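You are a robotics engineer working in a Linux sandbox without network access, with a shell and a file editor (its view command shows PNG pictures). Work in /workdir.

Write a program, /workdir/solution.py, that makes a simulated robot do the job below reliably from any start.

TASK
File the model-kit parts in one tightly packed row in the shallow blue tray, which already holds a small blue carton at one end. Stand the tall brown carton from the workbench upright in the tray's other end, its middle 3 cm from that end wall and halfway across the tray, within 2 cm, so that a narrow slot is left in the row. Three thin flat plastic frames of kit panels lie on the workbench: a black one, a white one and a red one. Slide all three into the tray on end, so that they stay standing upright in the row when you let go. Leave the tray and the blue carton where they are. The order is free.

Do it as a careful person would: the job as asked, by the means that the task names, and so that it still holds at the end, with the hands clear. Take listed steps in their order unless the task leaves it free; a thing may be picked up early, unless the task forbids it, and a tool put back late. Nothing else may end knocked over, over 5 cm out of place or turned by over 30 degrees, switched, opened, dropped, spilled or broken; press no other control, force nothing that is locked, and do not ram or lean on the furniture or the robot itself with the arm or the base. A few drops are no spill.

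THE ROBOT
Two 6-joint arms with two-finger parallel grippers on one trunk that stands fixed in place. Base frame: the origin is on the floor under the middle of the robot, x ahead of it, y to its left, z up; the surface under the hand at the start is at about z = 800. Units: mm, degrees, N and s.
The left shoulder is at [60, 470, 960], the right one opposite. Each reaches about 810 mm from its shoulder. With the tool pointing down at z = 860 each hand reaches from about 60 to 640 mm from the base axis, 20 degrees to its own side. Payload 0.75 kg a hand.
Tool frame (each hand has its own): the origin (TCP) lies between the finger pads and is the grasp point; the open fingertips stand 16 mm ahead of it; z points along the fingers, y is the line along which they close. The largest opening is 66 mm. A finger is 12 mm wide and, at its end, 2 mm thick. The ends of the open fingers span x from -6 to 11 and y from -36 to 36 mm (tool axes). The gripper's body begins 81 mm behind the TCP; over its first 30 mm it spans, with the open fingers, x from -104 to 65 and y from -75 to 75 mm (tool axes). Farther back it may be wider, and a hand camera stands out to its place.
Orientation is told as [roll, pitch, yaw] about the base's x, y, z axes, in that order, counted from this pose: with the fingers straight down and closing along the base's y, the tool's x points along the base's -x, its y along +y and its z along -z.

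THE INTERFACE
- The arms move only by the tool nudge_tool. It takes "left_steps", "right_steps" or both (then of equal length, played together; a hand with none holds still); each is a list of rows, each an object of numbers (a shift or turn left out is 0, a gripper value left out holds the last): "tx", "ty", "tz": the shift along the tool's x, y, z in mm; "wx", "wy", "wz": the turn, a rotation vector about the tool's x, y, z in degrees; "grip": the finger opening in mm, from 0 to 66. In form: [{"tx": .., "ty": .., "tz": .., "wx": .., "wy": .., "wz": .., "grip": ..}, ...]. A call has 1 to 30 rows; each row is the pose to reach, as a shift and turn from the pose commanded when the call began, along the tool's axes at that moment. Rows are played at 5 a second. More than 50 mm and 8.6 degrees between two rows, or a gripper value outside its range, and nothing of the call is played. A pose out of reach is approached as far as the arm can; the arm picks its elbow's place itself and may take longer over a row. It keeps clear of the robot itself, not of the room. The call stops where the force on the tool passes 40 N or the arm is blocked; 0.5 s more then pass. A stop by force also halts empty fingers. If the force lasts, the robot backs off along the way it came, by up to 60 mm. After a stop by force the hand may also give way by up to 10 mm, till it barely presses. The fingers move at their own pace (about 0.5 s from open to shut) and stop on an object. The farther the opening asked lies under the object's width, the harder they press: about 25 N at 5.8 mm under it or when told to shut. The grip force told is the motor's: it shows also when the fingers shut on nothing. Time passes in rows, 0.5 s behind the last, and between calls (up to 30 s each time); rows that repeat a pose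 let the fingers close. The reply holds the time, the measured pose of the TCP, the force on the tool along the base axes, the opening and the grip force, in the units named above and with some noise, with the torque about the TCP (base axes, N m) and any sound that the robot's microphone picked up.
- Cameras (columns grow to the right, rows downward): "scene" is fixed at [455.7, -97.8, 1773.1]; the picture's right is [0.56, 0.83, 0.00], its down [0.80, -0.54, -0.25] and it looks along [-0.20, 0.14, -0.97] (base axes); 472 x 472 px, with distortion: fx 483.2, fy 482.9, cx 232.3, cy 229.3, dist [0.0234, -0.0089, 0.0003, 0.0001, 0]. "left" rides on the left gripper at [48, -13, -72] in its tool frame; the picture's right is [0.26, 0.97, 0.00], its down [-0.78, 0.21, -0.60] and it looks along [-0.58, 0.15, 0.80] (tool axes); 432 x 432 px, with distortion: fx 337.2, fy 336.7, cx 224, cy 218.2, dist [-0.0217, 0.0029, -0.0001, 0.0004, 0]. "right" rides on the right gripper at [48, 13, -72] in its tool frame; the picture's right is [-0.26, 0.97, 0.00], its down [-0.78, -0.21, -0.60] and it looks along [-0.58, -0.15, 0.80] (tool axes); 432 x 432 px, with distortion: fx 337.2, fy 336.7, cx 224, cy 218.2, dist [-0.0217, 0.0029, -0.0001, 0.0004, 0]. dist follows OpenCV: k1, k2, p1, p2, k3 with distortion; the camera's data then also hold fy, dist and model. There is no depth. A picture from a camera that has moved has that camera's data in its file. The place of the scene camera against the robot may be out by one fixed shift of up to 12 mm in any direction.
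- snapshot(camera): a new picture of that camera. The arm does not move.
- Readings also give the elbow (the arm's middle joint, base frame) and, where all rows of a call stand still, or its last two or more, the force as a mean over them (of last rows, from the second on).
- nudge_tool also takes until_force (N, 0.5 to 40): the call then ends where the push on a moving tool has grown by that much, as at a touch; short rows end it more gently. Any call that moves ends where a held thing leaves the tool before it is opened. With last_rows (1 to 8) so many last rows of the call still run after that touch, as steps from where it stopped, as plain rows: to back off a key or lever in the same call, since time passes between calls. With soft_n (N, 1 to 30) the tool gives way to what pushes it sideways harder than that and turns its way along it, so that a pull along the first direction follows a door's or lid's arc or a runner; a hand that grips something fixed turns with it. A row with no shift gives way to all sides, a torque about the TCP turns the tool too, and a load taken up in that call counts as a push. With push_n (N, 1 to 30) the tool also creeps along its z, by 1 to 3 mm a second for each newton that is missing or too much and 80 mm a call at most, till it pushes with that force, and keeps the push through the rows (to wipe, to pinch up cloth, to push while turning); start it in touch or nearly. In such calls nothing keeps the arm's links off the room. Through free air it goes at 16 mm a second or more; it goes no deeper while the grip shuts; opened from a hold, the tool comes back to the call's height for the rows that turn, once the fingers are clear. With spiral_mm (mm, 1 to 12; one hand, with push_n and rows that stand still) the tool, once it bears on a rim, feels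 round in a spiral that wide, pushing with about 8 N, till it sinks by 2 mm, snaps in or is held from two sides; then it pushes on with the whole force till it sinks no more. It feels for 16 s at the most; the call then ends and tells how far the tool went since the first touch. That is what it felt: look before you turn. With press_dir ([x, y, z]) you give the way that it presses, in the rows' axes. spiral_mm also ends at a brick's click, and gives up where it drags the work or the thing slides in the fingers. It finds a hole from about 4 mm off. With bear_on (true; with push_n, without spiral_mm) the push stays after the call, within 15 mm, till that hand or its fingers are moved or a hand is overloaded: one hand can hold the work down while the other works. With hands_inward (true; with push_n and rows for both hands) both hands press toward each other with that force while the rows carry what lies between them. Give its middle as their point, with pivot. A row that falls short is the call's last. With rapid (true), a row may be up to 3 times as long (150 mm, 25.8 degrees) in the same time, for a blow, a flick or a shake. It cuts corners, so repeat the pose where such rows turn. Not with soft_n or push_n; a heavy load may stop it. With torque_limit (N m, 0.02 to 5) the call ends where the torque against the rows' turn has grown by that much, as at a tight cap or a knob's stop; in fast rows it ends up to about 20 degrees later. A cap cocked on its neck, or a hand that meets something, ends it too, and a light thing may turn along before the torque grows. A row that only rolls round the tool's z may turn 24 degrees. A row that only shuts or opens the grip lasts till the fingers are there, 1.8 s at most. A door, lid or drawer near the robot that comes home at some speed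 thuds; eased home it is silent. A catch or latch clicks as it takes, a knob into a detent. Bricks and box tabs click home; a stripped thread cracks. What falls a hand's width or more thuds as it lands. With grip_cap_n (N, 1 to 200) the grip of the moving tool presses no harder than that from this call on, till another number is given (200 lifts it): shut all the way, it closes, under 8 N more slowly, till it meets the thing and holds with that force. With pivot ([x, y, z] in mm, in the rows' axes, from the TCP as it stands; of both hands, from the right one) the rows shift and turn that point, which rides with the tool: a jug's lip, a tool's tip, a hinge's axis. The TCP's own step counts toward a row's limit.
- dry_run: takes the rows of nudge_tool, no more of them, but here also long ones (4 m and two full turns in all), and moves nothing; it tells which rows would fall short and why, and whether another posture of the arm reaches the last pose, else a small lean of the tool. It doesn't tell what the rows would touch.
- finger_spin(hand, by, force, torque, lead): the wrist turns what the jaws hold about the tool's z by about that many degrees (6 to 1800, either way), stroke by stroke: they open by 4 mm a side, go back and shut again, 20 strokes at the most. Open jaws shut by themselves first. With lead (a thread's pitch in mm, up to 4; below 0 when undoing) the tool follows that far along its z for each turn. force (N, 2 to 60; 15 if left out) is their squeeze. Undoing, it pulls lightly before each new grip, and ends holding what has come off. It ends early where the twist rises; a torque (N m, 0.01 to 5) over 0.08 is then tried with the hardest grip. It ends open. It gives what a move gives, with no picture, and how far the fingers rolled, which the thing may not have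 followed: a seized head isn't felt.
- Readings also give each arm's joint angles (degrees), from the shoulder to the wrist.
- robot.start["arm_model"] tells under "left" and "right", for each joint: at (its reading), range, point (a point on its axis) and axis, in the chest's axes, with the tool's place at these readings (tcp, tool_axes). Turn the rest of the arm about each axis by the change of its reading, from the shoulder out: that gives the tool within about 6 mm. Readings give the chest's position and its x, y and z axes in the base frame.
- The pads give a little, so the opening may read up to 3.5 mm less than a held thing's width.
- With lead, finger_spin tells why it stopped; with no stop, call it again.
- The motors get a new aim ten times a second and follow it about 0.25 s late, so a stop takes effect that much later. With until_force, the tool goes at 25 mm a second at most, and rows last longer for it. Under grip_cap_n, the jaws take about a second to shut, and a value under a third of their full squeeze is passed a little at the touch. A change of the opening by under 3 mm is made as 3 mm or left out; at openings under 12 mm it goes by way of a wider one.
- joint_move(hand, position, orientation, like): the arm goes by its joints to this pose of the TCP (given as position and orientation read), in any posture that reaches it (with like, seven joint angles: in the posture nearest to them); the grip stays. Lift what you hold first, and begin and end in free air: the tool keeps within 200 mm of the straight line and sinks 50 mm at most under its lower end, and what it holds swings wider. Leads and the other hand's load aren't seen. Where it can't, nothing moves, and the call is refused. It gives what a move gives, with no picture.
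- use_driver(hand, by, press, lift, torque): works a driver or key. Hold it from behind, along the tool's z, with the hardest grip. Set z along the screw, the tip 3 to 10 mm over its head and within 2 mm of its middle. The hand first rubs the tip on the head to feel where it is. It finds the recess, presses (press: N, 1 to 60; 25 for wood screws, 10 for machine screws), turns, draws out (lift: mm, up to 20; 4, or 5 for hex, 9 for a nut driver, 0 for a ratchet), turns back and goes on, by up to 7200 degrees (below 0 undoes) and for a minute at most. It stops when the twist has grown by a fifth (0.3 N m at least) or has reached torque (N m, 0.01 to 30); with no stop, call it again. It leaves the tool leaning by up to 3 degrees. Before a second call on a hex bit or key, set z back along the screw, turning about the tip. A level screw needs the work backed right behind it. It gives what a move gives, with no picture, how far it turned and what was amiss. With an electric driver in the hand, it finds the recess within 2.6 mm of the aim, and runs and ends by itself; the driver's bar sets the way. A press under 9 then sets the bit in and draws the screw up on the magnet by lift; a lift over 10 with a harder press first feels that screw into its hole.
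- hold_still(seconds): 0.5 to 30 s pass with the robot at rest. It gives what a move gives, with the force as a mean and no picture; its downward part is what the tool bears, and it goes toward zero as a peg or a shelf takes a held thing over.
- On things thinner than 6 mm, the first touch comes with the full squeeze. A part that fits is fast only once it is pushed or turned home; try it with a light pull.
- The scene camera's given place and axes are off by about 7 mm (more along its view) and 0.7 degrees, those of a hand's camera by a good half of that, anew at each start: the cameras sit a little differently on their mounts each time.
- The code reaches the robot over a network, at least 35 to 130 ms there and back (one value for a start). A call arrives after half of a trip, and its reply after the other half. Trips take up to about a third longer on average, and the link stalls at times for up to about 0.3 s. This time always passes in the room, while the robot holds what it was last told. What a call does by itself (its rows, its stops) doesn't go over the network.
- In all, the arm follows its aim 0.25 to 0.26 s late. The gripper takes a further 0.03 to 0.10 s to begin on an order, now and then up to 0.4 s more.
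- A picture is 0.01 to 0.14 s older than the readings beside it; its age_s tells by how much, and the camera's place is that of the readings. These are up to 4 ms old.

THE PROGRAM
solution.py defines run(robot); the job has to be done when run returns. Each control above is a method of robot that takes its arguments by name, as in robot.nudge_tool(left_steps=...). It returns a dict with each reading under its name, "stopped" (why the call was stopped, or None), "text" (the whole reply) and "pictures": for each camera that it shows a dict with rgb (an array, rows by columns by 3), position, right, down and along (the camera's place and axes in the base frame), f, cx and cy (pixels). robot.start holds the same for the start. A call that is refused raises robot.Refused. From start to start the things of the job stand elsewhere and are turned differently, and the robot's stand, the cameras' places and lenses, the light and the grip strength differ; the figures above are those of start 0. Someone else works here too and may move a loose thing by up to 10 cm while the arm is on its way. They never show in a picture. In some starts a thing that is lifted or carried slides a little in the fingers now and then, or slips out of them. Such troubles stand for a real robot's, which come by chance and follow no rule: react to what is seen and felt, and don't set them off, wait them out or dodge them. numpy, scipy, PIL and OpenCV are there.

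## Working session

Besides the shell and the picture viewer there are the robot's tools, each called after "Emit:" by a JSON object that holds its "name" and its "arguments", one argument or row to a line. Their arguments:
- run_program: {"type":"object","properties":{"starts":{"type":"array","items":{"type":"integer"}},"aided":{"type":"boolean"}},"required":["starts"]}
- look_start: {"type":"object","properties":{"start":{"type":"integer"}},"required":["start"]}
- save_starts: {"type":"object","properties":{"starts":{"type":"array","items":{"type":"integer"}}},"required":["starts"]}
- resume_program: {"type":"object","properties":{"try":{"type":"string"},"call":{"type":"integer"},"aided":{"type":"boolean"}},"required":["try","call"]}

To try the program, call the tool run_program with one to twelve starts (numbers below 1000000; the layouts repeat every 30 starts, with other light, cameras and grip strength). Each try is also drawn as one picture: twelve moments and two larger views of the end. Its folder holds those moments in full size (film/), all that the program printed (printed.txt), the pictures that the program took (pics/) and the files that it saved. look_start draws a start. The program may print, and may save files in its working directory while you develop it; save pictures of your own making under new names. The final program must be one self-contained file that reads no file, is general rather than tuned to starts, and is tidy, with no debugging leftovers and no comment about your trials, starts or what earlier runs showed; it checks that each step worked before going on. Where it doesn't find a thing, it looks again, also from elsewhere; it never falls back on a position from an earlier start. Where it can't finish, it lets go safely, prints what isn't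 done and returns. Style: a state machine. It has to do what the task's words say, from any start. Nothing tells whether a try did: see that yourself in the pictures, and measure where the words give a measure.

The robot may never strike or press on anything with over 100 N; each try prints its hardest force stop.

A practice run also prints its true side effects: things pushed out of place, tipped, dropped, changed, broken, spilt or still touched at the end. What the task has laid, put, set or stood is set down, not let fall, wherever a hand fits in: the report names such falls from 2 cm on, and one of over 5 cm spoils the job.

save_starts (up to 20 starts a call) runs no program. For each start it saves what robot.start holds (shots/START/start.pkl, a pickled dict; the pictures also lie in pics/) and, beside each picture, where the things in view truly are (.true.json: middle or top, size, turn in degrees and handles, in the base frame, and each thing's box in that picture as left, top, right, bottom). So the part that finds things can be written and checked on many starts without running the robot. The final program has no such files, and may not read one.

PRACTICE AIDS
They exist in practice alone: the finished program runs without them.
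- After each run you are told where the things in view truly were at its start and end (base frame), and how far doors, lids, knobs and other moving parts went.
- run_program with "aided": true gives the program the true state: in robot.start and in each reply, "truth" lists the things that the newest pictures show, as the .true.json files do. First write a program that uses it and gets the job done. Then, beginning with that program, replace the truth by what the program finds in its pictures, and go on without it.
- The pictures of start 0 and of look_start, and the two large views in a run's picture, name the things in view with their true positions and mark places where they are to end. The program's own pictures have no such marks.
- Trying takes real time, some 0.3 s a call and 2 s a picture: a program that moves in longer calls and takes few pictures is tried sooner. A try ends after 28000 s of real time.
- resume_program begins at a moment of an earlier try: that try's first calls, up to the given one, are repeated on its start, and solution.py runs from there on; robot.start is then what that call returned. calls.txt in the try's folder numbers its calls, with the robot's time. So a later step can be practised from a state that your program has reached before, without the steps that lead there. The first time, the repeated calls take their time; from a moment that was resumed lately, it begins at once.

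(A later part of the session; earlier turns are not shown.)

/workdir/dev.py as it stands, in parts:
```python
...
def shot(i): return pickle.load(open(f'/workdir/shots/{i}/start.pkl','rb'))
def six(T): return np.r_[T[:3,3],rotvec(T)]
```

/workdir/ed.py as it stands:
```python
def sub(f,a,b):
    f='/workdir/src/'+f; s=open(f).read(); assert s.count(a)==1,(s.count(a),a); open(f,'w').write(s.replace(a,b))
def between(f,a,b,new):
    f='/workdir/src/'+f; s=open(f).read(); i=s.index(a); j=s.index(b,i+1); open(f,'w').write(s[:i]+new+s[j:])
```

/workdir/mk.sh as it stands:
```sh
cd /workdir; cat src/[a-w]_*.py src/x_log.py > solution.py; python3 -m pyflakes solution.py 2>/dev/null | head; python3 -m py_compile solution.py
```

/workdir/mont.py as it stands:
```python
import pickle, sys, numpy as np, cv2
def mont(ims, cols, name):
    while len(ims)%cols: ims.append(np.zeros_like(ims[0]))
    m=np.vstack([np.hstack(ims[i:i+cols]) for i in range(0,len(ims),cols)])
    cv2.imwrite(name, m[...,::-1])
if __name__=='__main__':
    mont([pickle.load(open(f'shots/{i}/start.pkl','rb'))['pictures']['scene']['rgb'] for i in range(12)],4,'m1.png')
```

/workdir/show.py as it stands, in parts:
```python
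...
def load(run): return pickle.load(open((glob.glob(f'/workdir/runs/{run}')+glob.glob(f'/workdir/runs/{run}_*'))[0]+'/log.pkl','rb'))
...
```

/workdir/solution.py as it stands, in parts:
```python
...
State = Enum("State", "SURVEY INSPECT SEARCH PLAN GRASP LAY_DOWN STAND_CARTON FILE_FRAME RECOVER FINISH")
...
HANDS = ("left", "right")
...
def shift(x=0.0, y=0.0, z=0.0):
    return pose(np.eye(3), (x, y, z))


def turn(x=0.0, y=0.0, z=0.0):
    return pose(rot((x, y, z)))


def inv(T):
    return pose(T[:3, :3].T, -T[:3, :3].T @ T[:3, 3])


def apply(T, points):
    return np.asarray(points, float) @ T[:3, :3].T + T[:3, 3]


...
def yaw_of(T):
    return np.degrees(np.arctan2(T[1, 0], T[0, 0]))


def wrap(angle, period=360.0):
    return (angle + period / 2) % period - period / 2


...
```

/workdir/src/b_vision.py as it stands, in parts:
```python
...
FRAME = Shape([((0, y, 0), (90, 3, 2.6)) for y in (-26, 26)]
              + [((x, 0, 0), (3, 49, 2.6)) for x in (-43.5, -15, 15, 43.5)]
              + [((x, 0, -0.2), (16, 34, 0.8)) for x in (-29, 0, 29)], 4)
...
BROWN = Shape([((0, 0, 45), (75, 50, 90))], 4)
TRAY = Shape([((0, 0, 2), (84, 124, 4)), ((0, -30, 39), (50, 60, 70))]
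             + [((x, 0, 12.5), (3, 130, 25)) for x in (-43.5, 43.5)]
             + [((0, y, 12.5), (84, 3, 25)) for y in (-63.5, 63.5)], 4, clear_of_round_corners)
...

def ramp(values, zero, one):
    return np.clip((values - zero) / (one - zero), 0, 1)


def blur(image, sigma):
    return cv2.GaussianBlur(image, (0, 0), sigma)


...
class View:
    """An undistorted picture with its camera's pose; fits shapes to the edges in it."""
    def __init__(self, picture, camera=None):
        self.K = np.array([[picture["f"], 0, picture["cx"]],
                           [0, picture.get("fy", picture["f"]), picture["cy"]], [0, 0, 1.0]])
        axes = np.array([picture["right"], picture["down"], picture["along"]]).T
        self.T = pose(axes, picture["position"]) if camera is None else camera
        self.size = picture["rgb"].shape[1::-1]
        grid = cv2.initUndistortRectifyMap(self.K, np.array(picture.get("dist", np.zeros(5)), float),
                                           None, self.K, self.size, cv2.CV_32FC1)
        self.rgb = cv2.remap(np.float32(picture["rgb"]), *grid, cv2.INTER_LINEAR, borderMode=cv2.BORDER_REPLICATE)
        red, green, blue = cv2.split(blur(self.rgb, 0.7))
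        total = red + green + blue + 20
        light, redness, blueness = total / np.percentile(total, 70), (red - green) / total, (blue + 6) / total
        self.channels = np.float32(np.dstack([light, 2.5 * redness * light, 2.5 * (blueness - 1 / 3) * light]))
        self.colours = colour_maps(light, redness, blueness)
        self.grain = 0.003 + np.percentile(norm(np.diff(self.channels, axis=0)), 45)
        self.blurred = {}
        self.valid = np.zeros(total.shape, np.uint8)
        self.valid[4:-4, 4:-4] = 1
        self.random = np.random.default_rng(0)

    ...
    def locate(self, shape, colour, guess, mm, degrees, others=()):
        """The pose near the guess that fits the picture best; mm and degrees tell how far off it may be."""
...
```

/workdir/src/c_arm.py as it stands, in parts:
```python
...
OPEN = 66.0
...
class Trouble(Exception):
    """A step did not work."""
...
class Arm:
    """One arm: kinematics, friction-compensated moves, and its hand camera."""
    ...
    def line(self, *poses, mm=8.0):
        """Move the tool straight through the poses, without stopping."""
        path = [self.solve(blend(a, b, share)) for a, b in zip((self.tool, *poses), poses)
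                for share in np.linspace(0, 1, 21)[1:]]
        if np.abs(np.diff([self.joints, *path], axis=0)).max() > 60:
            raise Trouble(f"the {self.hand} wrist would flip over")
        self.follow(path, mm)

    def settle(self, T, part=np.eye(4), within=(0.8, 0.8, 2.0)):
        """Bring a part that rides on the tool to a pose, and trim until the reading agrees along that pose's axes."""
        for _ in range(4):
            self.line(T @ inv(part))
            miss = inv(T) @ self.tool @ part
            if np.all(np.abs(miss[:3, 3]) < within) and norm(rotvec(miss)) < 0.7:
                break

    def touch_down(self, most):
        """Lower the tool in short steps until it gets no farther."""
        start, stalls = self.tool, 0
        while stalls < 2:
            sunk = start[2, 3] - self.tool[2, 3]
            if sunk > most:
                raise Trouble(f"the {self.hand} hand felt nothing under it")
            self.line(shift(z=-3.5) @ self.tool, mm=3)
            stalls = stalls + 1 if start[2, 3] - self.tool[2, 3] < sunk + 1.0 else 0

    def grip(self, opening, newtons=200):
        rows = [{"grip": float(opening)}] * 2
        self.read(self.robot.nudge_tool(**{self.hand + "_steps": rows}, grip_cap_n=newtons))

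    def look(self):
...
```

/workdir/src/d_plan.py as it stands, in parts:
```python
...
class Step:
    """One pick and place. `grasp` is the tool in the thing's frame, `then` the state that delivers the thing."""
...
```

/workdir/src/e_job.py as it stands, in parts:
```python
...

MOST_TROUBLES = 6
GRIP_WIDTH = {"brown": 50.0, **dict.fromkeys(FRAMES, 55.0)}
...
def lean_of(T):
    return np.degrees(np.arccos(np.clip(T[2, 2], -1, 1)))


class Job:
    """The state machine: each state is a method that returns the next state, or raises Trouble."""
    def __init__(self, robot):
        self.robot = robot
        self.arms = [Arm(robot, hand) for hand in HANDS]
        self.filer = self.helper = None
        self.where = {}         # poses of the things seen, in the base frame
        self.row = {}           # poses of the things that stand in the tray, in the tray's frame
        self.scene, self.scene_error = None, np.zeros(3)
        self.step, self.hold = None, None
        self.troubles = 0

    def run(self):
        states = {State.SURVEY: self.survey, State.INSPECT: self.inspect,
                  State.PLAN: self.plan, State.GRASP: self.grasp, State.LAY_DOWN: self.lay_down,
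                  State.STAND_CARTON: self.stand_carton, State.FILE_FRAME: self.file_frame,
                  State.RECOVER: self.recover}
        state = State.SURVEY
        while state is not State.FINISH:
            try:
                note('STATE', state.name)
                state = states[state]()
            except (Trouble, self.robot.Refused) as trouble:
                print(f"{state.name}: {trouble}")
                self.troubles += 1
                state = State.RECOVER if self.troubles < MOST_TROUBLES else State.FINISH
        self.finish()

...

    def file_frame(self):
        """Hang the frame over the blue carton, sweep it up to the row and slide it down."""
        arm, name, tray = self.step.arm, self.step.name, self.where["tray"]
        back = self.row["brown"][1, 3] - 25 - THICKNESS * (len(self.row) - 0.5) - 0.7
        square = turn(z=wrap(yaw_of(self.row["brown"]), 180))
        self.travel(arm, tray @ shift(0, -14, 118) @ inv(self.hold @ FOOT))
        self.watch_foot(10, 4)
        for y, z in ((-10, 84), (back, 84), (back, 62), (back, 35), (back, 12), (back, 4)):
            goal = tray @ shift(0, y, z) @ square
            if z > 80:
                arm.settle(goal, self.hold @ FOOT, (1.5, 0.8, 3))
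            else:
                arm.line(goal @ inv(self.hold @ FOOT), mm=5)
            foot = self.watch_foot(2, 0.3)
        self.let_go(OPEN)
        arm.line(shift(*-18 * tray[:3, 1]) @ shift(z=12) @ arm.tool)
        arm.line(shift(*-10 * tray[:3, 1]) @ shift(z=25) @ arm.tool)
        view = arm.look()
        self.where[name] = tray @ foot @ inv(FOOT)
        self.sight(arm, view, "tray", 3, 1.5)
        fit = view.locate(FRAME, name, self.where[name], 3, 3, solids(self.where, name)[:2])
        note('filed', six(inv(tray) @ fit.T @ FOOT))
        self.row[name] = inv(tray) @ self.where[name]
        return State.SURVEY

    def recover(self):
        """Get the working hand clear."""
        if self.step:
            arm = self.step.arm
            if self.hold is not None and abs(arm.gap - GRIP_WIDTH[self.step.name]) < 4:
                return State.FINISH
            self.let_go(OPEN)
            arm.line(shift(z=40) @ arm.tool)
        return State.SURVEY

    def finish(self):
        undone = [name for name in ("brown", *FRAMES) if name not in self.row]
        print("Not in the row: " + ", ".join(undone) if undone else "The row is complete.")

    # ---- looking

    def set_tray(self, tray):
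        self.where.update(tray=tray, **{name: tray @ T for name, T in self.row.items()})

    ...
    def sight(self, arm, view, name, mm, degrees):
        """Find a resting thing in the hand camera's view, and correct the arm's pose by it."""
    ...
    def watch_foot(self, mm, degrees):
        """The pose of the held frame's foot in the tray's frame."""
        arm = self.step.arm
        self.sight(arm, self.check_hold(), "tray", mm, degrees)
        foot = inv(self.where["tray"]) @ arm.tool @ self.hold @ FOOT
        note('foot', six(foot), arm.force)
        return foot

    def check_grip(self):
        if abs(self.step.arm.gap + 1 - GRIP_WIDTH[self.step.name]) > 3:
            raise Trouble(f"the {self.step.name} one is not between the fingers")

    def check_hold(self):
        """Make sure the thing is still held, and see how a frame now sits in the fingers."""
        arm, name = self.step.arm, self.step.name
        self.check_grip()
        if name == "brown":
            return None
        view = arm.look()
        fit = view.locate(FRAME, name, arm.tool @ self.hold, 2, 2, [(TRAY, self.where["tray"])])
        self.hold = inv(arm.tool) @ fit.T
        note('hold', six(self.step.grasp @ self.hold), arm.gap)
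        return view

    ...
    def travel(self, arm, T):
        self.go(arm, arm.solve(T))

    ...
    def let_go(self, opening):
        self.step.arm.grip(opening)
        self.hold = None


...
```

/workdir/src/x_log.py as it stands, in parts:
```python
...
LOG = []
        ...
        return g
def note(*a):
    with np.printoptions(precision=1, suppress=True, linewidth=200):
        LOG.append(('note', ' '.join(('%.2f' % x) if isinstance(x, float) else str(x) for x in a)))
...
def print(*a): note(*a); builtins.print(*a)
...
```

```bash
cd /workdir && export OMP_NUM_THREADS=1 && python3 - <<'E'
from dev import *
rows=[]
for i in range(40):
    s=shot(i); r=[]
    for c in ('scene','left','right'):
        im=blur(np.float32(s['pictures'][c]['rgb']),1); R,G,B=cv2.split(im); t=R+G+B+20
        w=((B+6)/t<0.2)&((R-G)/t>-0.02)&(t/np.percentile(t,70)>0.5)
        g=((B+6)/t>0.22)&((B+6)/t<0.4)&(abs(R-G)/t<0.05)&(t/np.percentile(t,70)<0.7)
        r+= [w.mean()*100,np.median(((R-G)/t)[w])*100,np.median(((B+6)/t)[w])*100,np.median(R[w]),np.median(((R-G)/t)[g])*100]
    rows.append(r)
rows=np.array(rows).reshape(40,3,5)
for k,c in enumerate(('scene','left','right')):
    print(c); print(np.percentile(rows[:,k],[0,10,50,90,100],axis=0))
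print(rows[9]); print(rows[0])
E
cat t_find.py
```

```text
scene
[[ 18.5   6.   11.1 125.   -3.8]
 [ 21.4   8.1  11.5 139.4  -2.4]
 [ 27.    9.3  12.7 157.6  -1.5]
 [ 31.4  10.8  14.  178.6   0.1]
 [ 35.8  12.6  15.1 189.    0.9]]
left
[[ 29.8   5.1   9.6 107.7  -3.3]
 [ 49.5   7.9  10.1 137.3  -0.3]
 [ 55.5  10.1  11.  163.4   0.7]
 [ 61.9  12.5  11.8 179.8   2.2]
 [ 66.8  15.5  12.1 201.4   3.9]]
right
[[ 27.3   5.9  10.9  98.1  -1.9]
 [ 32.1   7.4  11.3 143.2  -0.4]
 [ 38.4   8.8  12.3 154.9   0.7]
 [ 43.3  10.3  13.7 171.6   1.7]
 [ 44.8  12.4  14.5 193.9   2.4]]
[[ 33.6  12.5  11.5 162.8   0.9]
 [ 29.8   5.1  11.8 107.7  -3.3]
 [ 39.5   8.3  12.6 156.8  -0.6]]
[[ 29.3   8.4  14.  174.1  -1.2]
 [ 58.4   9.8  11.3 172.1  -0. ]
 [ 43.3  10.8  11.9 155.6   1.6]]
from dev import *
from multiprocessing import Pool
cv2.setNumThreads(1)
def one(i):
    v=View(shot(i)['pictures']['scene']); W=truth(i); o=f'{i}';  bad=False; S=[]
    TH=(*[(c,FRAME,c,801.3,1,180) for c in ('white','red','black')],('tray',TRAY,'blue',800,25,360),('brown',BROWN,'brown',800,90,180))
    ref={n:v.locate(sh,c,W[n],(8,8,4),(.7,.7,1.5)) for n,sh,c,z,rim,per in TH}
    t=time.time()
    for n,sh,c,z,rim,per in TH:
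        f=v.find(sh,c,z,rim,.7); r=ref[n]
        if f is None:
            S.append((n,False,0,0))
            o+=f' | {n} none (ref {r.edges:.2f} {r.colour:.2f})'; bad=True
            continue
        if n=='tray':
            P=[(x,y-30,74) for x in (-12,0,12) for y in (-15,0,15)]
            T=max((f.T,f.T@turn(z=180)),key=lambda T:v.at(v.channels[...,0]*v.colours['blue'],v.project(apply(T,P))).mean())
            f=v.locate(sh,c,T,2,.7)
        v.ignore(apply(f.T,sh.edges[:,0]))
        d=f.T[:2,3]-r.T[:2,3]; dy=wrap(yaw_of(f.T)-yaw_of(W[n]),per)
        ok=norm(d)<5 and abs(dy)<4; S.append((n,ok,f.edges,f.colour))
        if not ok: bad=True; o+=f' | {n} {d} {dy:.0f} {f.edges:.2f} {f.colour:.2f} (ref {r.edges:.2f} {r.colour:.2f})'
    return bad,o+' %.1fs'%(time.time()-t),S
if __name__=='__main__':
    R=Pool(2).map(one,range(40))
    for b,o,S in R:
        if b: print(o)
    for k in range(5): print(R[0][2][k][0],sum(r[2][k][1] for r in R),[np.round(100*np.percentile([r[2][k][j] for r in R if r[2][k][1]],[0,10,50])) for j in (2,3)])
```

```bash
cd /workdir && export OMP_NUM_THREADS=1 && python3 - <<'E'
from dev import *
r=[]
for i in range(40):
    for c in ('scene','left','right'):
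        R,G,B=cv2.split(blur(np.float32(shot(i)['pictures'][c]['rgb']),.7)); w=(B<0.45*G)&(R>G)&(R<1.6*G)
        r.append((np.median(R[w]/G[w]),w.mean()))
print(np.percentile(np.array(r)*100,[0,10,50,90,100],axis=0).T)
from ed import *
sub('b_vision.py','''        total = red + green + blue + 20
''','''        wood = (blue < 0.45 * green) & (red > green) & (red < 1.6 * green)
        if wood.mean() > 0.03:
            red *= WOOD_RED_TO_GREEN / np.median(red[wood] / green[wood])
        total = red + green + blue + 20
''')
sub('b_vision.py','''def ramp(values''','''WOOD_RED_TO_GREEN = 1.25        # the bench serves for the white balance


def ramp(values''')
between('c_arm.py','    def touch_down','    def grip','''    def lower(self, T, part=np.eye(4), step=3.5):
        """Lower a part that rides on the tool to a pose in steps too short to press hard; False if it is held up."""
        stalls = 0
        while stalls < 2:
            above = (self.tool @ part - T)[2, 3]
            if above < 1.5:
                return True
            self.line(shift(z=above - min(step, above + 0.5)) @ T @ inv(part), mm=3)
            stalls = stalls + 1 if (self.tool @ part - T)[2, 3] > above - 1 else 0
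        return False

    def touch_down(self, most):
        if self.lower(shift(z=-most) @ self.tool):
            raise Trouble(f"the {self.hand} hand felt nothing under it")

''')
between('e_job.py','    def file_frame','    def finish','''    def file_frame(self):
        """Hang the frame over the blue carton, sweep it over the slot, slide it down and close it up to the row."""
        arm, name, tray = self.step.arm, self.step.name, self.where["tray"]
        back = min(self.row["brown"][1, 3], CARTON_PLACE[1, 3]) - 25 - THICKNESS * (len(self.row) - 0.5)
        entry = 0.42 * back + 0.8
        square = turn(z=wrap(yaw_of(self.row["brown"]), 180) / 2)

        def place(y, z):
            return tray @ shift(0, y, z) @ square
        self.travel(arm, place(-16, 118) @ inv(self.hold @ FOOT))
        self.watch_foot(10, 4)
        arm.settle(place(-10, 88), self.hold @ FOOT, (1.2, 2, 3))
        self.watch_foot(2, 0.3)
        arm.lower(place(-7, 80), self.hold @ FOOT, 5)
        for _ in range(4):
            foot = self.watch_foot(1.5, 0.3)
            if abs(foot[1, 3] - entry) < 0.8 and abs(foot[0, 3]) < 1.5:
                break
            arm.settle(place(entry, 80), self.hold @ FOOT, (1.2, 0.6, 3))
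        for z in (68, 45, 10):
            there = arm.lower(place(entry, z), self.hold @ FOOT, 5)
            foot = self.watch_foot(1, 0.3)
            if not there:
                raise Trouble(f"the {name} frame is held up on its way down")
        arm.line(place(back - 0.3, 9) @ inv(self.hold @ FOOT), mm=2)
        arm.lower(place(back - 0.3, 3), self.hold @ FOOT)
        foot = self.watch_foot(1, 0.3)
        self.let_go(OPEN)
        arm.line(shift(*-18 * tray[:3, 1]) @ shift(z=12) @ arm.tool, shift(*-28 * tray[:3, 1]) @ shift(z=37) @ arm.tool)
        view = arm.look()
        self.sight(arm, view, "tray", 3, 1.5)
        fit = max(view.locate(FRAME, name, tray @ shift(*foot[:2, 3], 4) @ turn(x=lean) @ inv(FOOT), 1.5, 1,
                              [(TRAY, tray), (BROWN, self.where["brown"])]) for lean in (0, 3, 6))
        note('filed', six(inv(tray) @ fit.T @ FOOT))
        self.row[name] = inv(tray) @ fit.T
        self.set_tray(tray)
        return State.SURVEY

    def recover(self):
        """Take what is still held back to where it came from, or else get the empty hand clear."""
        if self.step:
            arm = self.step.arm
            if self.hold is not None and self.gripping():
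                lowest = apply(arm.tool @ self.hold, SHAPES[self.step.name].edges[:, 0])[:, 2].min()
                arm.line(shift(z=max(BENCH + (110 if lean_of(arm.tool @ self.hold) > 45 else 40) - lowest, 5)) @ arm.tool)
                self.step = replace(self.step, target=self.step.source)
                return State.LAY_DOWN
            self.let_go(OPEN)
            arm.line(shift(z=40) @ arm.tool)
        return State.SURVEY

''')
between('e_job.py','    def check_grip','    def check_hold','''    def gripping(self):
        return abs(self.step.arm.gap + 1 - GRIP_WIDTH[self.step.name]) < 3

    def check_grip(self):
        if not self.gripping():
            raise Trouble(f"the {self.step.name} one is not between the fingers")

''')
sub('e_job.py','MOST_TROUBLES = 6','MOST_TROUBLES = 8')
sub('x_log.py','''def note(*a):
''','''JOB = []
_jinit = Job.__init__
def _jinit2(s, robot):
    JOB.append(s)
    if 'RESUME' not in globals(): return _jinit(s, robot)
    import zlib, base64
    d = pickle.loads(zlib.decompress(base64.b85decode(RESUME[1])))
    s.robot = robot; s.arms = [Arm.__new__(Arm) for _ in HANDS]
    for a, v in zip(s.arms, d.pop('arms')): a.__dict__.update(v, robot=robot)
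    get = lambda h: h and s.arms[HANDS.index(h)]
    s.__dict__.update(d); s.filer, s.helper = get(d['filer']), get(d['helper'])
    if s.scene: s.scene = View(*s.scene)
    if s.step: s.step = Step(**{**s.step, 'arm': get(s.step['arm']), 'then': State[s.step['then']]})
    s.state = State[RESUME[0]]
Job.__init__ = _jinit2
def _dump(s):
    d = dict(s.__dict__); d.pop('robot'); d.pop('state')
    d['arms'] = [{k: v for k, v in a.__dict__.items() if k != 'robot'} for a in s.arms]
    d.update(filer=s.filer and s.filer.hand, helper=s.helper and s.helper.hand, scene=None,
             step=s.step and {**s.step.__dict__, 'arm': s.step.arm.hand, 'then': s.step.then.name})
    d = pickle.loads(pickle.dumps(d)); d['scene'] = s.scene and (s.scene.rec['picture'], s.scene.T)
    return d
def note(*a):
    if a and isinstance(a[0], str) and a[0] == 'STATE': LOG.append(('state', a[1], JOB[0].robot.n, _dump(JOB[0])))
''')
between('e_job.py','        state = State.SURVEY','        self.finish()','''        while self.state is not State.FINISH:
            try:
                note('STATE', self.state.name)
                self.state = states[self.state]()
            except (Trouble, self.robot.Refused) as trouble:
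                print(f"{self.state.name}: {trouble}")
                self.troubles += 1
                self.state = State.RECOVER if self.troubles < MOST_TROUBLES else State.FINISH
''')
sub('e_job.py','''        self.troubles = 0
''','''        self.state, self.troubles = State.SURVEY, 0
''')
E
cat > res.py <<'E'
# res.py RUN            list state entries;  res.py RUN CALL STATE  -> solution.py that resumes there
from show import *
import zlib,base64,os
L=load(sys.argv[1]); S=[e for e in L if e[0]=='state']
if len(sys.argv)==2: print([(e[2],e[1]) for e in S if e[1]!='PLAN'])
else:
    e=[e for e in S if e[2]==int(sys.argv[2]) and e[1]==sys.argv[3]][0]; os.system('sh /workdir/mk.sh'); e[3]['troubles']=0
    open('/workdir/solution.py','a').write('\nRESUME=%r\n'%((e[1],base64.b85encode(zlib.compress(pickle.dumps(e[3])))),))
E
sh mk.sh; python3 t_find.py | tail -22 | cut -c1-200
```

```text
[[113.  120.6 125.5 132.  143.9]
 [ 15.6  20.7  35.7  56.9  66.8]]
1 | tray [ 172.5 -245. ] 177 0.47 0.43 (ref 0.61 0.61) 5.4s
4 | red none (ref 0.35 0.02) 6.2s
6 | white none (ref 0.61 0.50) 7.2s
10 | tray [ 0.3 -1. ] 179 0.63 0.67 (ref 0.64 0.64) 4.4s
11 | red [-3.7 29.5] 0 0.56 0.44 (ref 0.56 0.42) | brown none (ref 0.64 0.64) 5.8s
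13 | brown none (ref 0.61 0.92) 5.9s
20 | red none (ref 0.41 0.25) 6.9s
22 | tray [-1.5 -0.8] -179 0.80 0.66 (ref 0.62 0.69) 5.8s
24 | tray [-0.7 -0.1] 180 0.66 0.71 (ref 0.62 0.66) 5.9s
33 | red none (ref 0.47 0.32) 6.4s
36 | tray [ 173.7 -316.5] 1 0.75 0.51 (ref 0.66 0.56) 5.3s
38 | tray [ 173.2 -266.1] 179 0.73 0.35 (ref 0.49 0.22) 6.2s
white 39 [array([75., 91., 99.]), array([58., 83., 95.])]
red 36 [array([77., 90., 97.]), array([50., 70., 89.])]
black 40 [array([88., 94., 99.]), array([48., 62., 81.])]
tray 34 [array([56., 62., 79.]), array([69., 73., 84.])]
brown 38 [array([60., 69., 88.]), array([52., 75., 91.])]
```

Emit:
{"name": "run_program", "arguments": {
  "starts": [0,1,2,3,4,9],
  "aided": true
}}

```text
start 0: the program ran to its end; ended at 502 s after 348 calls; force stops 0; side effects: none; picture: runs/012_start0/film.png
truly, at the start (base frame, mm): box of model ballast middle [413.0, 262.0, 845.0], turned 0.0 degrees; sprue of kit panels middle [405.0, -192.0, 801.0], turned 55.0 degrees; helping-hands stand middle [650.0, 86.0, 851.0], turned -91.0 degrees; sprue of kit panels middle [274.0, 143.0, 801.0], turned -66.0 degrees; sprue of kit panels middle [328.0, 344.0, 801.0], turned -77.0 degrees; box of model diodes middle [400.0, -30.0, 839.0], turned -90.0 degrees; parts tray middle [400.0, 0.0, 812.0], turned -90.0 degrees; notched model roof middle [570.0, 350.0, 810.0], turned -84.0 degrees; small craft mat middle [554.0, -72.0, 803.0], turned -90.0 degrees; magnifier middle [569.0, 85.0, 856.0], turned to -0.2 degrees (shut -5.0, open 95.0); spare clamp pin middle [629.0, 169.0, 851.0], turned to -0.0 degrees (shut -50.0, open 50.0); spare-clamp wing nut middle [639.0, 169.0, 863.0], turned to -0.0 degrees (shut -180.0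, open 90.0); clip wing nut middle [647.0, 37.0, 895.0], turned to 0.0 degrees (shut -180.0, open 90.0); stand cross bar middle [650.0, 97.0, 876.0], turned to -0.0 degrees (shut -60.0, open 60.0); model entrance steps middle [530.0, 510.0, 806.0], turned -86.0 degrees; clip arm middle [664.0, 26.0, 921.0], turned to -0.0 degrees (shut -60.0, open 60.0)
truly, at the end (base frame, mm): box of model ballast middle [403.0, 39.0, 849.0], turned -1.0 degrees; sprue of kit panels middle [403.0, 13.0, 849.0], turned 179.0 degrees; helping-hands stand middle [650.0, 86.0, 851.0], turned -91.0 degrees; sprue of kit panels middle [403.0, 10.0, 849.0], turned 179.0 degrees; sprue of kit panels middle [403.0, 5.0, 849.0], turned 179.0 degrees; model wall panel middle [410.0, -700.0, 801.0], turned -90.0 degrees; sponge middle [290.0, -780.0, 816.0]; wire spool middle [609.0, -679.0, 815.0], turned 60.0 degrees; model platform panel middle [410.0, -860.0, 801.0], turned -90.0 degrees; art brush middle [500.0, -820.0, 805.0], turned -92.0 degrees; notched model roof middle [570.0, 350.0, 810.0], turned -84.0 degrees; art brush middle [530.0, -820.0, 805.0], turned -87.0 degrees
truly, parts that move: magnifier turns from -5 (shut) to 95 (open) degrees: -0.2 at the start, -0.2 to -0.2 on the way, -0.2 at the end; spare clamp pin turns from -50 (shut) to 50 (open) degrees: -0 at the start, -0 to -0 on the way, -0 at the end; spare-clamp wing nut turns from -180 (shut) to 90 (open) degrees: -0 at the start, -0 to -0 on the way, -0 at the end; clip wing nut turns from -180 (shut) to 90 (open) degrees: 0 at the start, 0 to 0 on the way, 0 at the end; stand cross bar turns from -60 (shut) to 60 (open) degrees: -0 at the start, -0 to -0 on the way, -0 at the end; clip arm turns from -60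 (shut) to 60 (open) degrees: -0 at the start, -0 to -0 on the way, -0 at the end; crocodile clip turns from 0 (shut) to 26 (open) degrees: -0.1 at the start, -0.1 to -0.1 on the way, -0.1 at the end; pliers handle turns from 0 (shut) to 50 (open) degrees: 34 at the start, 34 to 34 on the way, 34 at the end
GRASP: the left camera does not see the brown one where it was
FILE_FRAME: the right arm stopped short: stopped in row 7 (right hand): the held thing left the tool; the commanded pose is now the measured one
The row is complete.

start 1: the program ran to its end; ended at 433 s after 322 calls; force stops 1, the hardest at 54 N; side effects: none; picture: runs/012_start1/film.png
truly, at the start (base frame, mm): box of model ballast middle [528.0, 209.0, 845.0], turned 0.0 degrees; parts tray top [450.0, 0.0, 804.0], turned -90.0 degrees; sprue of kit panels middle [320.0, -224.0, 801.0], turned 13.0 degrees; helping-hands stand middle [700.0, 86.0, 851.0], turned -92.0 degrees; sprue of kit panels middle [359.0, 147.0, 801.0], turned 8.0 degrees; sprue of kit panels middle [354.0, 378.0, 801.0], turned 172.0 degrees; box of model diodes middle [450.0, -30.0, 839.0], turned -90.0 degrees; parts tray middle [450.0, 0.0, 812.0], turned -90.0 degrees; notched model roof middle [620.0, 350.0, 810.0], turned -84.0 degrees; small craft mat middle [604.0, -72.0, 803.0], turned -90.0 degrees; model entrance steps middle [580.0, 510.0, 806.0], turned -86.0 degrees; magnifier middle [619.0, 84.0, 856.0], turned to -0.2 degrees (shut -5.0, open 95.0); green circuit board middle [675.0, 452.0, 801.0], turned -98.0 degrees; magnifier wing nut middle [676.0, 80.0, 886.0], turned to 0.0 degrees (shut -180.0, open 90.0); clip wing nut middle [697.0, 37.0, 895.0], turned to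 0.0 degrees (shut -180.0, open 90.0); clip arm middle [714.0, 26.0, 921.0], turned to -0.0 degrees (shut -60.0, open 60.0)
truly, at the end (base frame, mm): box of model ballast middle [453.0, 40.0, 849.0], turned 0.0 degrees; sprue of kit panels middle [448.0, 13.0, 849.0], turned -180.0 degrees; helping-hands stand middle [700.0, 86.0, 851.0], turned -92.0 degrees; sprue of kit panels middle [449.0, 10.0, 849.0], turned 0.0 degrees; sprue of kit panels middle [452.0, 4.0, 849.0], turned 0.0 degrees; model wall panel middle [460.0, -700.0, 801.0], turned -90.0 degrees; sponge middle [340.0, -780.0, 816.0]; model entrance steps middle [580.0, 510.0, 806.0], turned -86.0 degrees; wire spool middle [580.0, 766.0, 815.0], turned 10.0 degrees; model platform panel middle [460.0, -860.0, 801.0], turned -90.0 degrees; cotton rag middle [403.0, 878.0, 801.0], its own corners [[296.0, 975.0, 801.0], [304.0, 777.0, 801.0], [503.0, 785.0, 801.0], [495.0, 982.0, 801.0]], 100% lying open
truly, parts that move: magnifier turns from -5 (shut) to 95 (open) degrees: -0.2 at the start, -0.2 to -0.2 on the way, -0.2 at the end; magnifier wing nut turns from -180 (shut) to 90 (open) degrees: 0 at the start, 0 to 0 on the way, 0 at the end; clip wing nut turns from -180 (shut) to 90 (open) degrees: 0 at the start, 0 to 0 on the way, 0 at the end; clip arm turns from -60 (shut) to 60 (open) degrees: -0 at the start, -0 to -0 on the way, -0 at the end; pliers handle turns from 0 (shut) to 50 (open) degrees: 34 at the start, 34 to 34 on the way, 34 at the end; stand cross bar turns from -60 (shut) to 60 (open) degrees: -0 at the start, -0 to -0 on the way, -0 at the end; spare clamp pin turns from -50 (shut) to 50 (open) degrees: -0 at the start, -0 to -0 on the way, -0 at the end; spare-clamp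 wing nut turns from -180 (shut) to 90 (open) degrees: -0 at the start, -0 to -0 on the way, -0 at the end
The row is complete.

start 2: the program ran to its end; ended at 995 s after 655 calls; force stops 0; side effects: box ballast tipped; box diodes was pushed out of place; sprue white is still touched; picture: runs/012_start2/film.png
truly, at the start (base frame, mm): box of model ballast middle [410.0, 165.0, 845.0], turned 0.0 degrees; sprue of kit panels middle [264.0, -339.0, 801.0], turned 3.0 degrees; helping-hands stand middle [650.0, 36.0, 851.0], turned -91.0 degrees; sprue of kit panels middle [269.0, 29.0, 801.0], turned -40.0 degrees; sprue of kit panels middle [325.0, 339.0, 801.0], turned -39.0 degrees; box of model diodes middle [400.0, -80.0, 839.0], turned -90.0 degrees; parts tray middle [400.0, -50.0, 812.0], turned -90.0 degrees; small craft mat middle [554.0, -122.0, 803.0], turned -90.0 degrees; magnifier middle [569.0, 35.0, 856.0], turned to -0.2 degrees (shut -5.0, open 95.0); magnifier wing nut middle [625.0, 31.0, 886.0], turned to 0.0 degrees (shut -180.0, open 90.0); clip wing nut middle [647.0, -13.0, 895.0], turned to 0.0 degrees (shut -180.0, open 90.0); clip arm middle [664.0, -24.0, 921.0], turned to -0.0 degrees (shut -60.0, open 60.0); spare clamp pin middle [629.0, 119.0, 851.0], turned to -0.0 degrees (shut -50.0, open 50.0); wired light strip middle [676.0, -32.0, 947.0], turned -97.0 degrees; spare-clamp wing nut middle [639.0, 119.0, 863.0], turned to -0.0 degrees (shut -180.0, open 90.0); yellow strip lead middle [665.0, -151.0, 881.0]
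truly, at the end (base frame, mm): box of model ballast middle [414.0, 2.0, 848.0], turned -4.0 degrees; sprue of kit panels middle [407.0, -53.0, 844.0], turned -4.0 degrees; helping-hands stand middle [650.0, 36.0, 851.0], turned -91.0 degrees; sprue of kit panels middle [391.0, -94.0, 952.0], turned 175.0 degrees; sprue of kit panels middle [325.0, 339.0, 801.0], turned -39.0 degrees; box of model diodes middle [396.0, -85.0, 850.0], turned -94.0 degrees; parts tray middle [406.0, -49.0, 812.0], turned -94.0 degrees; small craft mat middle [554.0, -122.0, 803.0], turned -90.0 degrees; magnifier middle [569.0, 35.0, 856.0], turned to -0.2 degrees (shut -5.0, open 95.0); yellow strip lead middle [665.0, -151.0, 881.0]; clip arm middle [664.0, -24.0, 921.0], turned to -0.0 degrees (shut -60.0, open 60.0); blue strip lead middle [654.0, -88.0, 846.0]; wired light strip middle [676.0, -32.0, 947.0], turned -97.0 degrees; pliers handle middle [644.0, -214.0, 828.0], turned to 34.0 degrees (shut 0.0, open 50.0); stand cross bar middle [650.0, 47.0, 876.0], turned to -0.0 degrees (shut -60.0, open 60.0); long-nose pliers middle [682.0, -221.0, 828.0], turned 63.0 degrees
truly, parts that move: magnifier turns from -5 (shut) to 95 (open) degrees: -0.2 at the start, -0.2 to -0.2 on the way, -0.2 at the end; magnifier wing nut turns from -180 (shut) to 90 (open) degrees: 0 at the start, 0 to 0 on the way, 0 at the end; clip wing nut turns from -180 (shut) to 90 (open) degrees: 0 at the start, 0 to 0 on the way, 0 at the end; clip arm turns from -60 (shut) to 60 (open) degrees: -0 at the start, -0 to -0 on the way, -0 at the end; spare clamp pin turns from -50 (shut) to 50 (open) degrees: -0 at the start, -0 to -0 on the way, -0 at the end; spare-clamp wing nut turns from -180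 (shut) to 90 (open) degrees: -0 at the start, -0 to -0 on the way, -0 at the end; crocodile clip turns from 0 (shut) to 26 (open) degrees: -0.1 at the start, -0.1 to -0.1 on the way, -0.1 at the end; pliers handle turns from 0 (shut) to 50 (open) degrees: 34 at the start, 34 to 34 on the way, 34 at the end
FILE_FRAME: the right camera does not see the tray one where it was
FILE_FRAME: the right camera does not see the tray one where it was
FILE_FRAME: the right camera does not see the tray one where it was
FILE_FRAME: the right camera does not see the tray one where it was
FILE_FRAME: the right camera does not see the tray one where it was
FILE_FRAME: the right camera does not see the tray one where it was
FILE_FRAME: the right camera does not see the tray one where it was
FILE_FRAME: the right camera does not see the tray one where it was
Not in the row: white, red

start 3: the program ran to its end; ended at 560 s after 378 calls; force stops 0; side effects: none; picture: runs/012_start3/film.png
truly, at the start (base frame, mm): box of model ballast middle [404.0, 156.0, 845.0], turned 0.0 degrees; parts tray top [400.0, -50.0, 804.0], turned -90.0 degrees; sprue of kit panels middle [284.0, -350.0, 801.0], turned -144.0 degrees; helping-hands stand middle [650.0, 36.0, 851.0], turned -91.0 degrees; sprue of kit panels middle [252.0, 132.0, 801.0], turned 69.0 degrees; sprue of kit panels middle [367.0, 264.0, 801.0], turned 59.0 degrees; box of model diodes middle [400.0, -80.0, 839.0], turned -90.0 degrees; parts tray middle [400.0, -50.0, 812.0], turned -90.0 degrees; small craft mat middle [554.0, -122.0, 803.0], turned -90.0 degrees; magnifier middle [569.0, 35.0, 856.0], turned to -0.2 degrees (shut -5.0, open 95.0); yellow strip lead middle [665.0, -151.0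, 881.0]; clip wing nut middle [647.0, -13.0, 895.0], turned to 0.0 degrees (shut -180.0, open 90.0); clip arm middle [664.0, -24.0, 921.0], turned to -0.0 degrees (shut -60.0, open 60.0); magnifier wing nut middle [625.0, 31.0, 886.0], turned to 0.0 degrees (shut -180.0, open 90.0); wired light strip middle [676.0, -32.0, 947.0], turned -97.0 degrees; blue strip lead middle [654.0, -88.0, 846.0]
truly, at the end (base frame, mm): box of model ballast middle [404.0, -9.0, 849.0], turned 0.0 degrees; sprue of kit panels middle [401.0, -35.0, 849.0], turned 0.0 degrees; helping-hands stand middle [650.0, 36.0, 851.0], turned -91.0 degrees; sprue of kit panels middle [412.0, -38.0, 849.0], turned 180.0 degrees; sprue of kit panels middle [400.0, -44.0, 849.0], turned 0.0 degrees; model wall panel middle [410.0, -750.0, 801.0], turned -90.0 degrees; model entrance steps middle [530.0, 460.0, 806.0], turned -86.0 degrees; sponge middle [290.0, -830.0, 816.0]; wire spool middle [609.0, -729.0, 815.0], turned 60.0 degrees
truly, parts that move: magnifier turns from -5 (shut) to 95 (open) degrees: -0.2 at the start, -0.2 to -0.2 on the way, -0.2 at the end; clip wing nut turns from -180 (shut) to 90 (open) degrees: 0 at the start, 0 to 0 on the way, 0 at the end; clip arm turns from -60 (shut) to 60 (open) degrees: -0 at the start, -0 to -0 on the way, -0 at the end; magnifier wing nut turns from -180 (shut) to 90 (open) degrees: 0 at the start, 0 to 0 on the way, 0 at the end; pliers handle turns from 0 (shut) to 50 (open) degrees: 34 at the start, 34 to 34 on the way, 34 at the end; spare clamp pin turns from -50 (shut) to 50 (open) degrees: -0 at the start, -0 to -0 on the way, -0 at the end; spare-clamp wing nut turns from -180 (shut) to 90 (open) degrees: -0 at the start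, -0 to -0 on the way, -0 at the end; stand cross bar turns from -60 (shut) to 60 (open) degrees: -0 at the start, -0 to -0 on the way, -0 at the end
GRASP: the left arm stopped short: stopped in row 6 (left hand): the held thing left the tool; the commanded pose is now the measured one
GRASP: the left camera does not see the brown one where it was
The row is complete.

start 4: the program ran to its end; ended at 474 s after 328 calls; force stops 0; side effects: none; picture: runs/012_start4/film.png
truly, at the start (base frame, mm): box of model ballast middle [420.0, 276.0, 845.0], turned 0.0 degrees; parts tray top [400.0, 0.0, 804.0], turned -90.0 degrees; sprue of kit panels middle [296.0, -27.0, 801.0], turned -173.0 degrees; helping-hands stand middle [650.0, 86.0, 851.0], turned -92.0 degrees; sprue of kit panels middle [282.0, 238.0, 801.0], turned 158.0 degrees; sprue of kit panels middle [294.0, 361.0, 801.0], turned 135.0 degrees; box of model diodes middle [400.0, -30.0, 839.0], turned -90.0 degrees; parts tray middle [400.0, 0.0, 812.0], turned -90.0 degrees; magnifier middle [569.0, 84.0, 856.0], turned to -0.2 degrees (shut -5.0, open 95.0); small craft mat middle [554.0, -72.0, 803.0], turned -90.0 degrees; magnifier wing nut middle [626.0, 80.0, 886.0], turned to 0.0 degrees (shut -180.0, open 90.0); clip wing nut middle [647.0, 37.0, 895.0], turned to 0.0 degrees (shut -180.0, open 90.0); clip arm middle [664.0, 26.0, 921.0], turned to -0.0 degrees (shut -60.0, open 60.0); wired light strip middle [676.0, 18.0, 947.0], turned -97.0 degrees; crocodile clip middle [674.0, 23.0, 927.0], turned to -0.1 degrees (shut 0.0, open 26.0); blue strip lead middle [654.0, -38.0, 846.0]
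truly, at the end (base frame, mm): box of model ballast middle [402.0, 37.0, 849.0], turned -1.0 degrees; sprue of kit panels middle [390.0, 11.0, 849.0], turned -1.0 degrees; helping-hands stand middle [650.0, 86.0, 851.0], turned -92.0 degrees; sprue of kit panels middle [401.0, 8.0, 849.0], turned -1.0 degrees; sprue of kit panels middle [400.0, 2.0, 849.0], turned 178.0 degrees; model wall panel middle [410.0, -700.0, 801.0], turned -90.0 degrees; sponge middle [290.0, -780.0, 816.0]; wire spool middle [609.0, -679.0, 815.0], turned 60.0 degrees; model platform panel middle [410.0, -860.0, 801.0], turned -90.0 degrees; art brush middle [500.0, -820.0, 805.0], turned -92.0 degrees
truly, parts that move: magnifier turns from -5 (shut) to 95 (open) degrees: -0.2 at the start, -0.2 to -0.2 on the way, -0.2 at the end; magnifier wing nut turns from -180 (shut) to 90 (open) degrees: 0 at the start, 0 to 0 on the way, 0 at the end; clip wing nut turns from -180 (shut) to 90 (open) degrees: 0 at the start, 0 to 0 on the way, 0 at the end; clip arm turns from -60 (shut) to 60 (open) degrees: -0 at the start, -0 to -0 on the way, -0 at the end; crocodile clip turns from 0 (shut) to 26 (open) degrees: -0.1 at the start, -0.1 to -0.1 on the way, -0.1 at the end; pliers handle turns from 0 (shut) to 50 (open) degrees: 34 at the start, 34 to 34 on the way, 34 at the end; spare-clamp wing nut turns from -180 (shut) to 90 (open) degrees: -0 at the start, -0 to -0 on the way, -0 at the end; stand cross bar turns from -60 (shut) to 60 (open) degrees: -0 at the start, -0 to -0 on the way, -0 at the end
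GRASP: the left camera does not see the black one where it was
The row is complete.

start 9: the program ran to its end; ended at 598 s after 377 calls; force stops 0; side effects: sprue red is still touched; picture: runs/012_start9/film.png
truly, at the start (base frame, mm): box of model ballast middle [459.0, 51.0, 845.0], turned 0.0 degrees; parts tray top [450.0, -100.0, 804.0], turned -90.0 degrees; sprue of kit panels middle [443.0, -300.0, 801.0], turned -132.0 degrees; helping-hands stand middle [700.0, -14.0, 851.0], turned -92.0 degrees; sprue of kit panels middle [357.0, 48.0, 801.0], turned 15.0 degrees; sprue of kit panels middle [400.0, 194.0, 801.0], turned 143.0 degrees; cotton rag middle [403.0, 778.0, 801.0], its own corners [[296.0, 875.0, 801.0], [304.0, 677.0, 801.0], [503.0, 685.0, 801.0], [495.0, 882.0, 801.0]], 100% lying open; wire spool middle [592.0, 730.0, 815.0], turned -90.0 degrees; wire spool middle [580.0, 666.0, 815.0], turned 10.0 degrees; wire spool middle [621.0, 801.0, 815.0], turned -40.0 degrees; box of model diodes middle [450.0, -130.0, 839.0], turned -90.0 degrees; parts tray middle [450.0, -100.0, 812.0], turned -90.0 degrees; soldering iron cord middle [701.0, 630.0, 805.0]; small craft mat middle [604.0, -172.0, 803.0], turned -90.0 degrees; magnifier middle [619.0, -16.0, 856.0], turned to -0.2 degrees (shut -5.0, open 95.0); fume fan switch middle [811.0, 720.0, 817.0], turned to -12.0 degrees (shut -12.0, open 12.0)
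truly, at the end (base frame, mm): box of model ballast middle [453.0, -61.0, 849.0], turned -1.0 degrees; sprue of kit panels middle [452.0, -88.0, 849.0], turned -1.0 degrees; helping-hands stand middle [700.0, -14.0, 851.0], turned -92.0 degrees; sprue of kit panels middle [348.0, -29.0, 801.0], turned 15.0 degrees; sprue of kit panels middle [456.0, -105.0, 926.0], turned -2.0 degrees; box of model diodes middle [454.0, -129.0, 839.0], turned -92.0 degrees; parts tray middle [452.0, -98.0, 812.0], turned -91.0 degrees; magnifier middle [619.0, -16.0, 856.0], turned to -0.2 degrees (shut -5.0, open 95.0); small craft mat middle [604.0, -172.0, 803.0], turned -90.0 degrees; magnifier wing nut middle [675.0, -20.0, 886.0], turned to 0.0 degrees (shut -180.0, open 90.0); clip wing nut middle [697.0, -63.0, 895.0], turned to 0.0 degrees (shut -180.0, open 90.0); clip arm middle [714.0, -74.0, 921.0], turned to -0.0 degrees (shut -60.0, open 60.0); wired light strip middle [726.0, -82.0, 947.0], turned -97.0 degrees; crocodile clip middle [724.0, -77.0, 927.0], turned to -0.1 degrees (shut 0.0, open 26.0); blue strip lead middle [704.0, -139.0, 846.0]; yellow strip lead middle [714.0, -201.0, 881.0]
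truly, parts that move: magnifier turns from -5 (shut) to 95 (open) degrees: -0.2 at the start, -0.2 to -0.2 on the way, -0.2 at the end; fume fan switch turns from -12 (shut) to 12 (open) degrees: -12 at the start, -12 to -12 on the way, -12 at the end; pliers handle turns from 0 (shut) to 50 (open) degrees: 34 at the start, 34 to 34 on the way, 34 at the end; clip wing nut turns from -180 (shut) to 90 (open) degrees: 0 at the start, 0 to 0 on the way, 0 at the end; clip arm turns from -60 (shut) to 60 (open) degrees: -0 at the start, -0 to -0 on the way, -0 at the end; magnifier wing nut turns from -180 (shut) to 90 (open) degrees: 0 at the start, 0 to 0 on the way, 0 at the end; spare-clamp wing nut turns from -180 (shut) to 90 (open) degrees: -0 at the start, -0 to -0 on the way, -0 at the end; spare clamp pin turns from -50 (shut) to 50 (open) degrees: -0 at the start, -0 to -0 on the way, -0 at the end
GRASP: the left camera does not see the white one where it was
FILE_FRAME: the right camera does not see the tray one where it was
FILE_FRAME: the right camera does not see the tray one where it was
GRASP: the right arm stopped short: stopped in row 5 (right hand): the held thing left the tool; the commanded pose is now the measured one
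GRASP: the right arm stopped short: stopped in row 5 (right hand): the held thing left the tool; the commanded pose is now the measured one
GRASP: the right arm stopped short: stopped in row 5 (right hand): the held thing left the tool; the commanded pose is now the measured one
FILE_FRAME: the right arm stopped short: stopped in row 5 (right hand): the held thing left the tool; the commanded pose is now the measured one
FILE_FRAME: the right camera does not see the tray one where it was
Not in the row: white, red
```

```bash
cd /workdir && export OMP_NUM_THREADS=1 && python3 show.py 012_start2 | sed -n 10,40p | cut -c1-220; python3 show.py 012_start1 | grep -B3 -A2 STOP | cut -c1-330
```

```text
#8 c39 <blue 0.92 0.81> | [0.1 0. 2.4] <brown 0.64 0.57> | carton [-0.2 -3.2 34.8 0.2 0.2 -0. ] [15.5 -31.9 1.1]
#9 c45 <blue 0.91 0.82> | [0.3 -0.3 2.4] <brown 0.64 0.59> | carton [-0.6 -5.7 25.3 -0.4 -0.3 0. ] [4. -10.3 5.4]
#10 c51 <blue 0.91 0.82> | [0.2 -0.4 2.3] <brown 0.67 0.62> | carton [-1.2 -5.6 12.9 -0.1 0. -0.2] [-12.7 26.6 -2.9]
#11 c57 <blue 0.91 0.82> | [-0.9 0.8 2.7] <brown 0.68 0.58> | carton [2.1 0.6 -0.6 -1.1 0.3 -0.1] [-1.7 5.4 11.4]
#12 c64 <blue 0.88 0.81> | [-0.7 0.9 2.6] <brown 0.97 0.79> | carton [2.1 0.7 0.1 -0.2 0.1 0.1] [13.1 2.9 5.7] | SURVEY
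#13 c67 | white [264 33 50] 0.99 0.99 | red [320 345 51] 0.98 0.93 | black [261 -336 93] 0.99 0.71 | PLAN | step black right FILE_FRAME 0.57 19 None | GRASP
#14 c70 <black 0.92 0.93> | [1.6 -0.6 -0.5] [-4.9 6.8 0.2]
#15 c73 <black 0.93 0.86> | [-7.6 7. -2.6] | miss [-2.6 -2.7 16.7 -0.5 0.6 0.3]
#16 c79 <black 0.95 0.87> | [-7.3 6.9 -2.6] | miss [-1.4 -1.5 0.8 -0.3 0.4 -0.3]
#17 c82 <black 0.95 0.89> | [-7.3 6.9 -2.8] | miss [-1.3 -0.9 0.4 -0.1 0.2 -0. ]
#18 c85 <black 0.94 0.91> | [-7.4 6.9 -2.7] | touch [-1. 0. 0.1 0.1 0.3 0.2] 0.30 [2.4 3.4 8.7]
#19 c91 <black 0.95 0.87> | hold [0.9 0.1 -0.4 -0.2 -0.2 0.1] 54.20 | FILE_FRAME
#20 c95 <black 0.93 0.95> | hold [0.9 0.1 -0.4 -0.1 -0.2 0.2] 54.20 <blue 0.94 0.97> | [1.7 -0.3 -2.2] [-0.2 -2.5 2.5] | foot [8.2 -26. 121.7 -0. 0.4 -2. ] [1.9 0.9 4.4]
#21 c100 <black 0.92 0.95> | hold [1. 0.1 -0.4 -0.2 -0.3 0.1] 54.20 <blue 0.91 0.96> | [0.4 -1.9 2.8] | foot [0.5 -9.4 89.5 -0.1 0.1 0.3] [-1.1 -2.3 -8.2]
#22 c104 <black 0.92 0.95> | hold [0.9 0.1 -0.4 -0.2 -0.3 0.1] 54.20 <blue 0.91 0.98> | [0.3 -1.7 2.3] | foot [-1.7 -6.4 77.7 -0.2 0.5 0.4] [1. 2.2 4.5]
#23 c108 <black 0.92 0.98> | hold [1. 0.1 -0.4 -0.1 -0.3 0.2] 54.20 <blue 0.92 0.97> | [0.3 -0.8 2.9] | foot [-0.5 5.9 80. -0.4 -0. 0.3] [-2. -1.7 -8.4]
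#24 c112 <black 0.92 0.94> | hold [0.9 0.1 -0.4 -0.2 -0.2 0.1] 54.20 <blue 0.90 0.99> | [0.5 -1. 2.3] | foot [-1.4 4.6 67. -0. 0.3 0.4] [4.6 0.5 4.8]
#25 c118 <black 0.83 0.93> | hold [0.7 0. -0.4 -0.3 0. 0.1] 54.20 <blue 0.89 0.99> | [0.4 -0.7 2.1] | foot [-0.8 3.4 42.3 -0.5 -0. 0.1] [0. -0.2 4.8]
#26 c126 <black 0.86 0.88> | hold [0.8 0.1 -0.6 -0.2 0.5 0.2] 54.20 <blue 0.98 0.98> | [0.3 -0.3 1.4] | foot [0.4 6.4 8.5 0.3 -0.1 0.2] [-11.6 -6.4 4.8]
#27 c132 <black 0.85 0.92> | hold [0.9 0.1 -0.4 -0.2 0. 0.1] 54.20 <blue 0.96 1.00> | [0.5 -0.6 1.5] | foot [0.2 10.8 4.9 -0.1 0.1 -0.3] [6.5 2.5 7.5]
#28 c136 <blue 0.84 0.97> | [0.5 -1.2 1.3] <black 0.84 0.97> <black 0.84 0.97> <black 0.79 0.96> | filed [0.2 11.4 4.6 0.9 0. -0.3] | SURVEY
#29 c139 | white [264 33 50] 0.99 0.99 | red [320 345 51] 0.98 0.93 | PLAN | step white left LAY_DOWN 0.91 0 [313 131 59] | GRASP
#30 c143 <white 0.94 0.98> | [0.1 -0.9 -0.5] [-5.2 3.2 -1.3]
#31 c146 <white 0.95 0.95> | [-4.9 3. -1. ] | miss [0.2 0.4 18.1 0.1 0.1 0.3]
#32 c152 <white 0.94 0.91> | [-5.1 3.1 -0.9] | miss [-1.3 1.2 0. 0.2 0. 0.1]
#33 c155 <white 0.94 0.90> | [-4.9 3.1 -0.8] | touch [1.4 0.6 0.3 0.3 -0.3 0.1] 0.21 [-0.4 1.1 7.4]
#34 c159 <white 0.94 0.95> | hold [-1.5 0. 0.1 0.2 0.1 0.2] 54.40 | LAY_DOWN
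#35 c162 <white 0.94 0.93> | hold [-1.5 0. 0.1 0.2 0.1 0.2] 54.40 | down [-2.3 -1.5 -0.1 -0.5 0. -0.1] | SURVEY
#36 c173 | white [313 130 59] 0.99 0.91 | red [320 345 51] 0.99 0.93 | PLAN | step white right FILE_FRAME 0.97 29 None | GRASP
#37 c177 <white 0.93 0.74> | [1.8 0.9 -0.3] [-8.6 6.4 2.6]
#38 c180 <white 0.93 0.72> | [-8.2 5.8 2.2] | miss [-1.1 0.3 16.9 -0.1 0. -0.1]
#54 c245 <red 0.90 1.00> | [6.8 0.2 -0.2] | miss [-0.4 -0.2 -0.7 -0.2 0.1 -0.3]
#55 c248 <red 0.90 0.99> | [6.8 0.3 -0.4] | touch [0.9 0.5 -0. 0.3 -0.3 -0.2] -0.07 [3.6 -0.2 9.9]
#56 c252 <red 0.89 1.00> | hold [-0.5 0. -0. -0. 0.4 -0.1] 54.50 | LAY_DOWN
#57 c255 <red 0.89 1.00> | hold [-0.5 0. -0. -0.1 0.4 -0.1] 54.50 | down [-0.3 -0.9 0.2 -0.2 0.4 -0.1] STOP 261 stopped in row 1 (left hand): the force on the tool passed its limit at 54 N (the readings are from after the stop); the commanded pose is now the measured one | SURVEY
#58 c265 | red [313 183 59] 0.95 0.75 | PLAN | step red right FILE_FRAME 0.89 29 None | GRASP
#59 c269 <red 0.95 1.00> | [-2.6 -1.5 1.6] [10.8 -8.1 -3.3]
```

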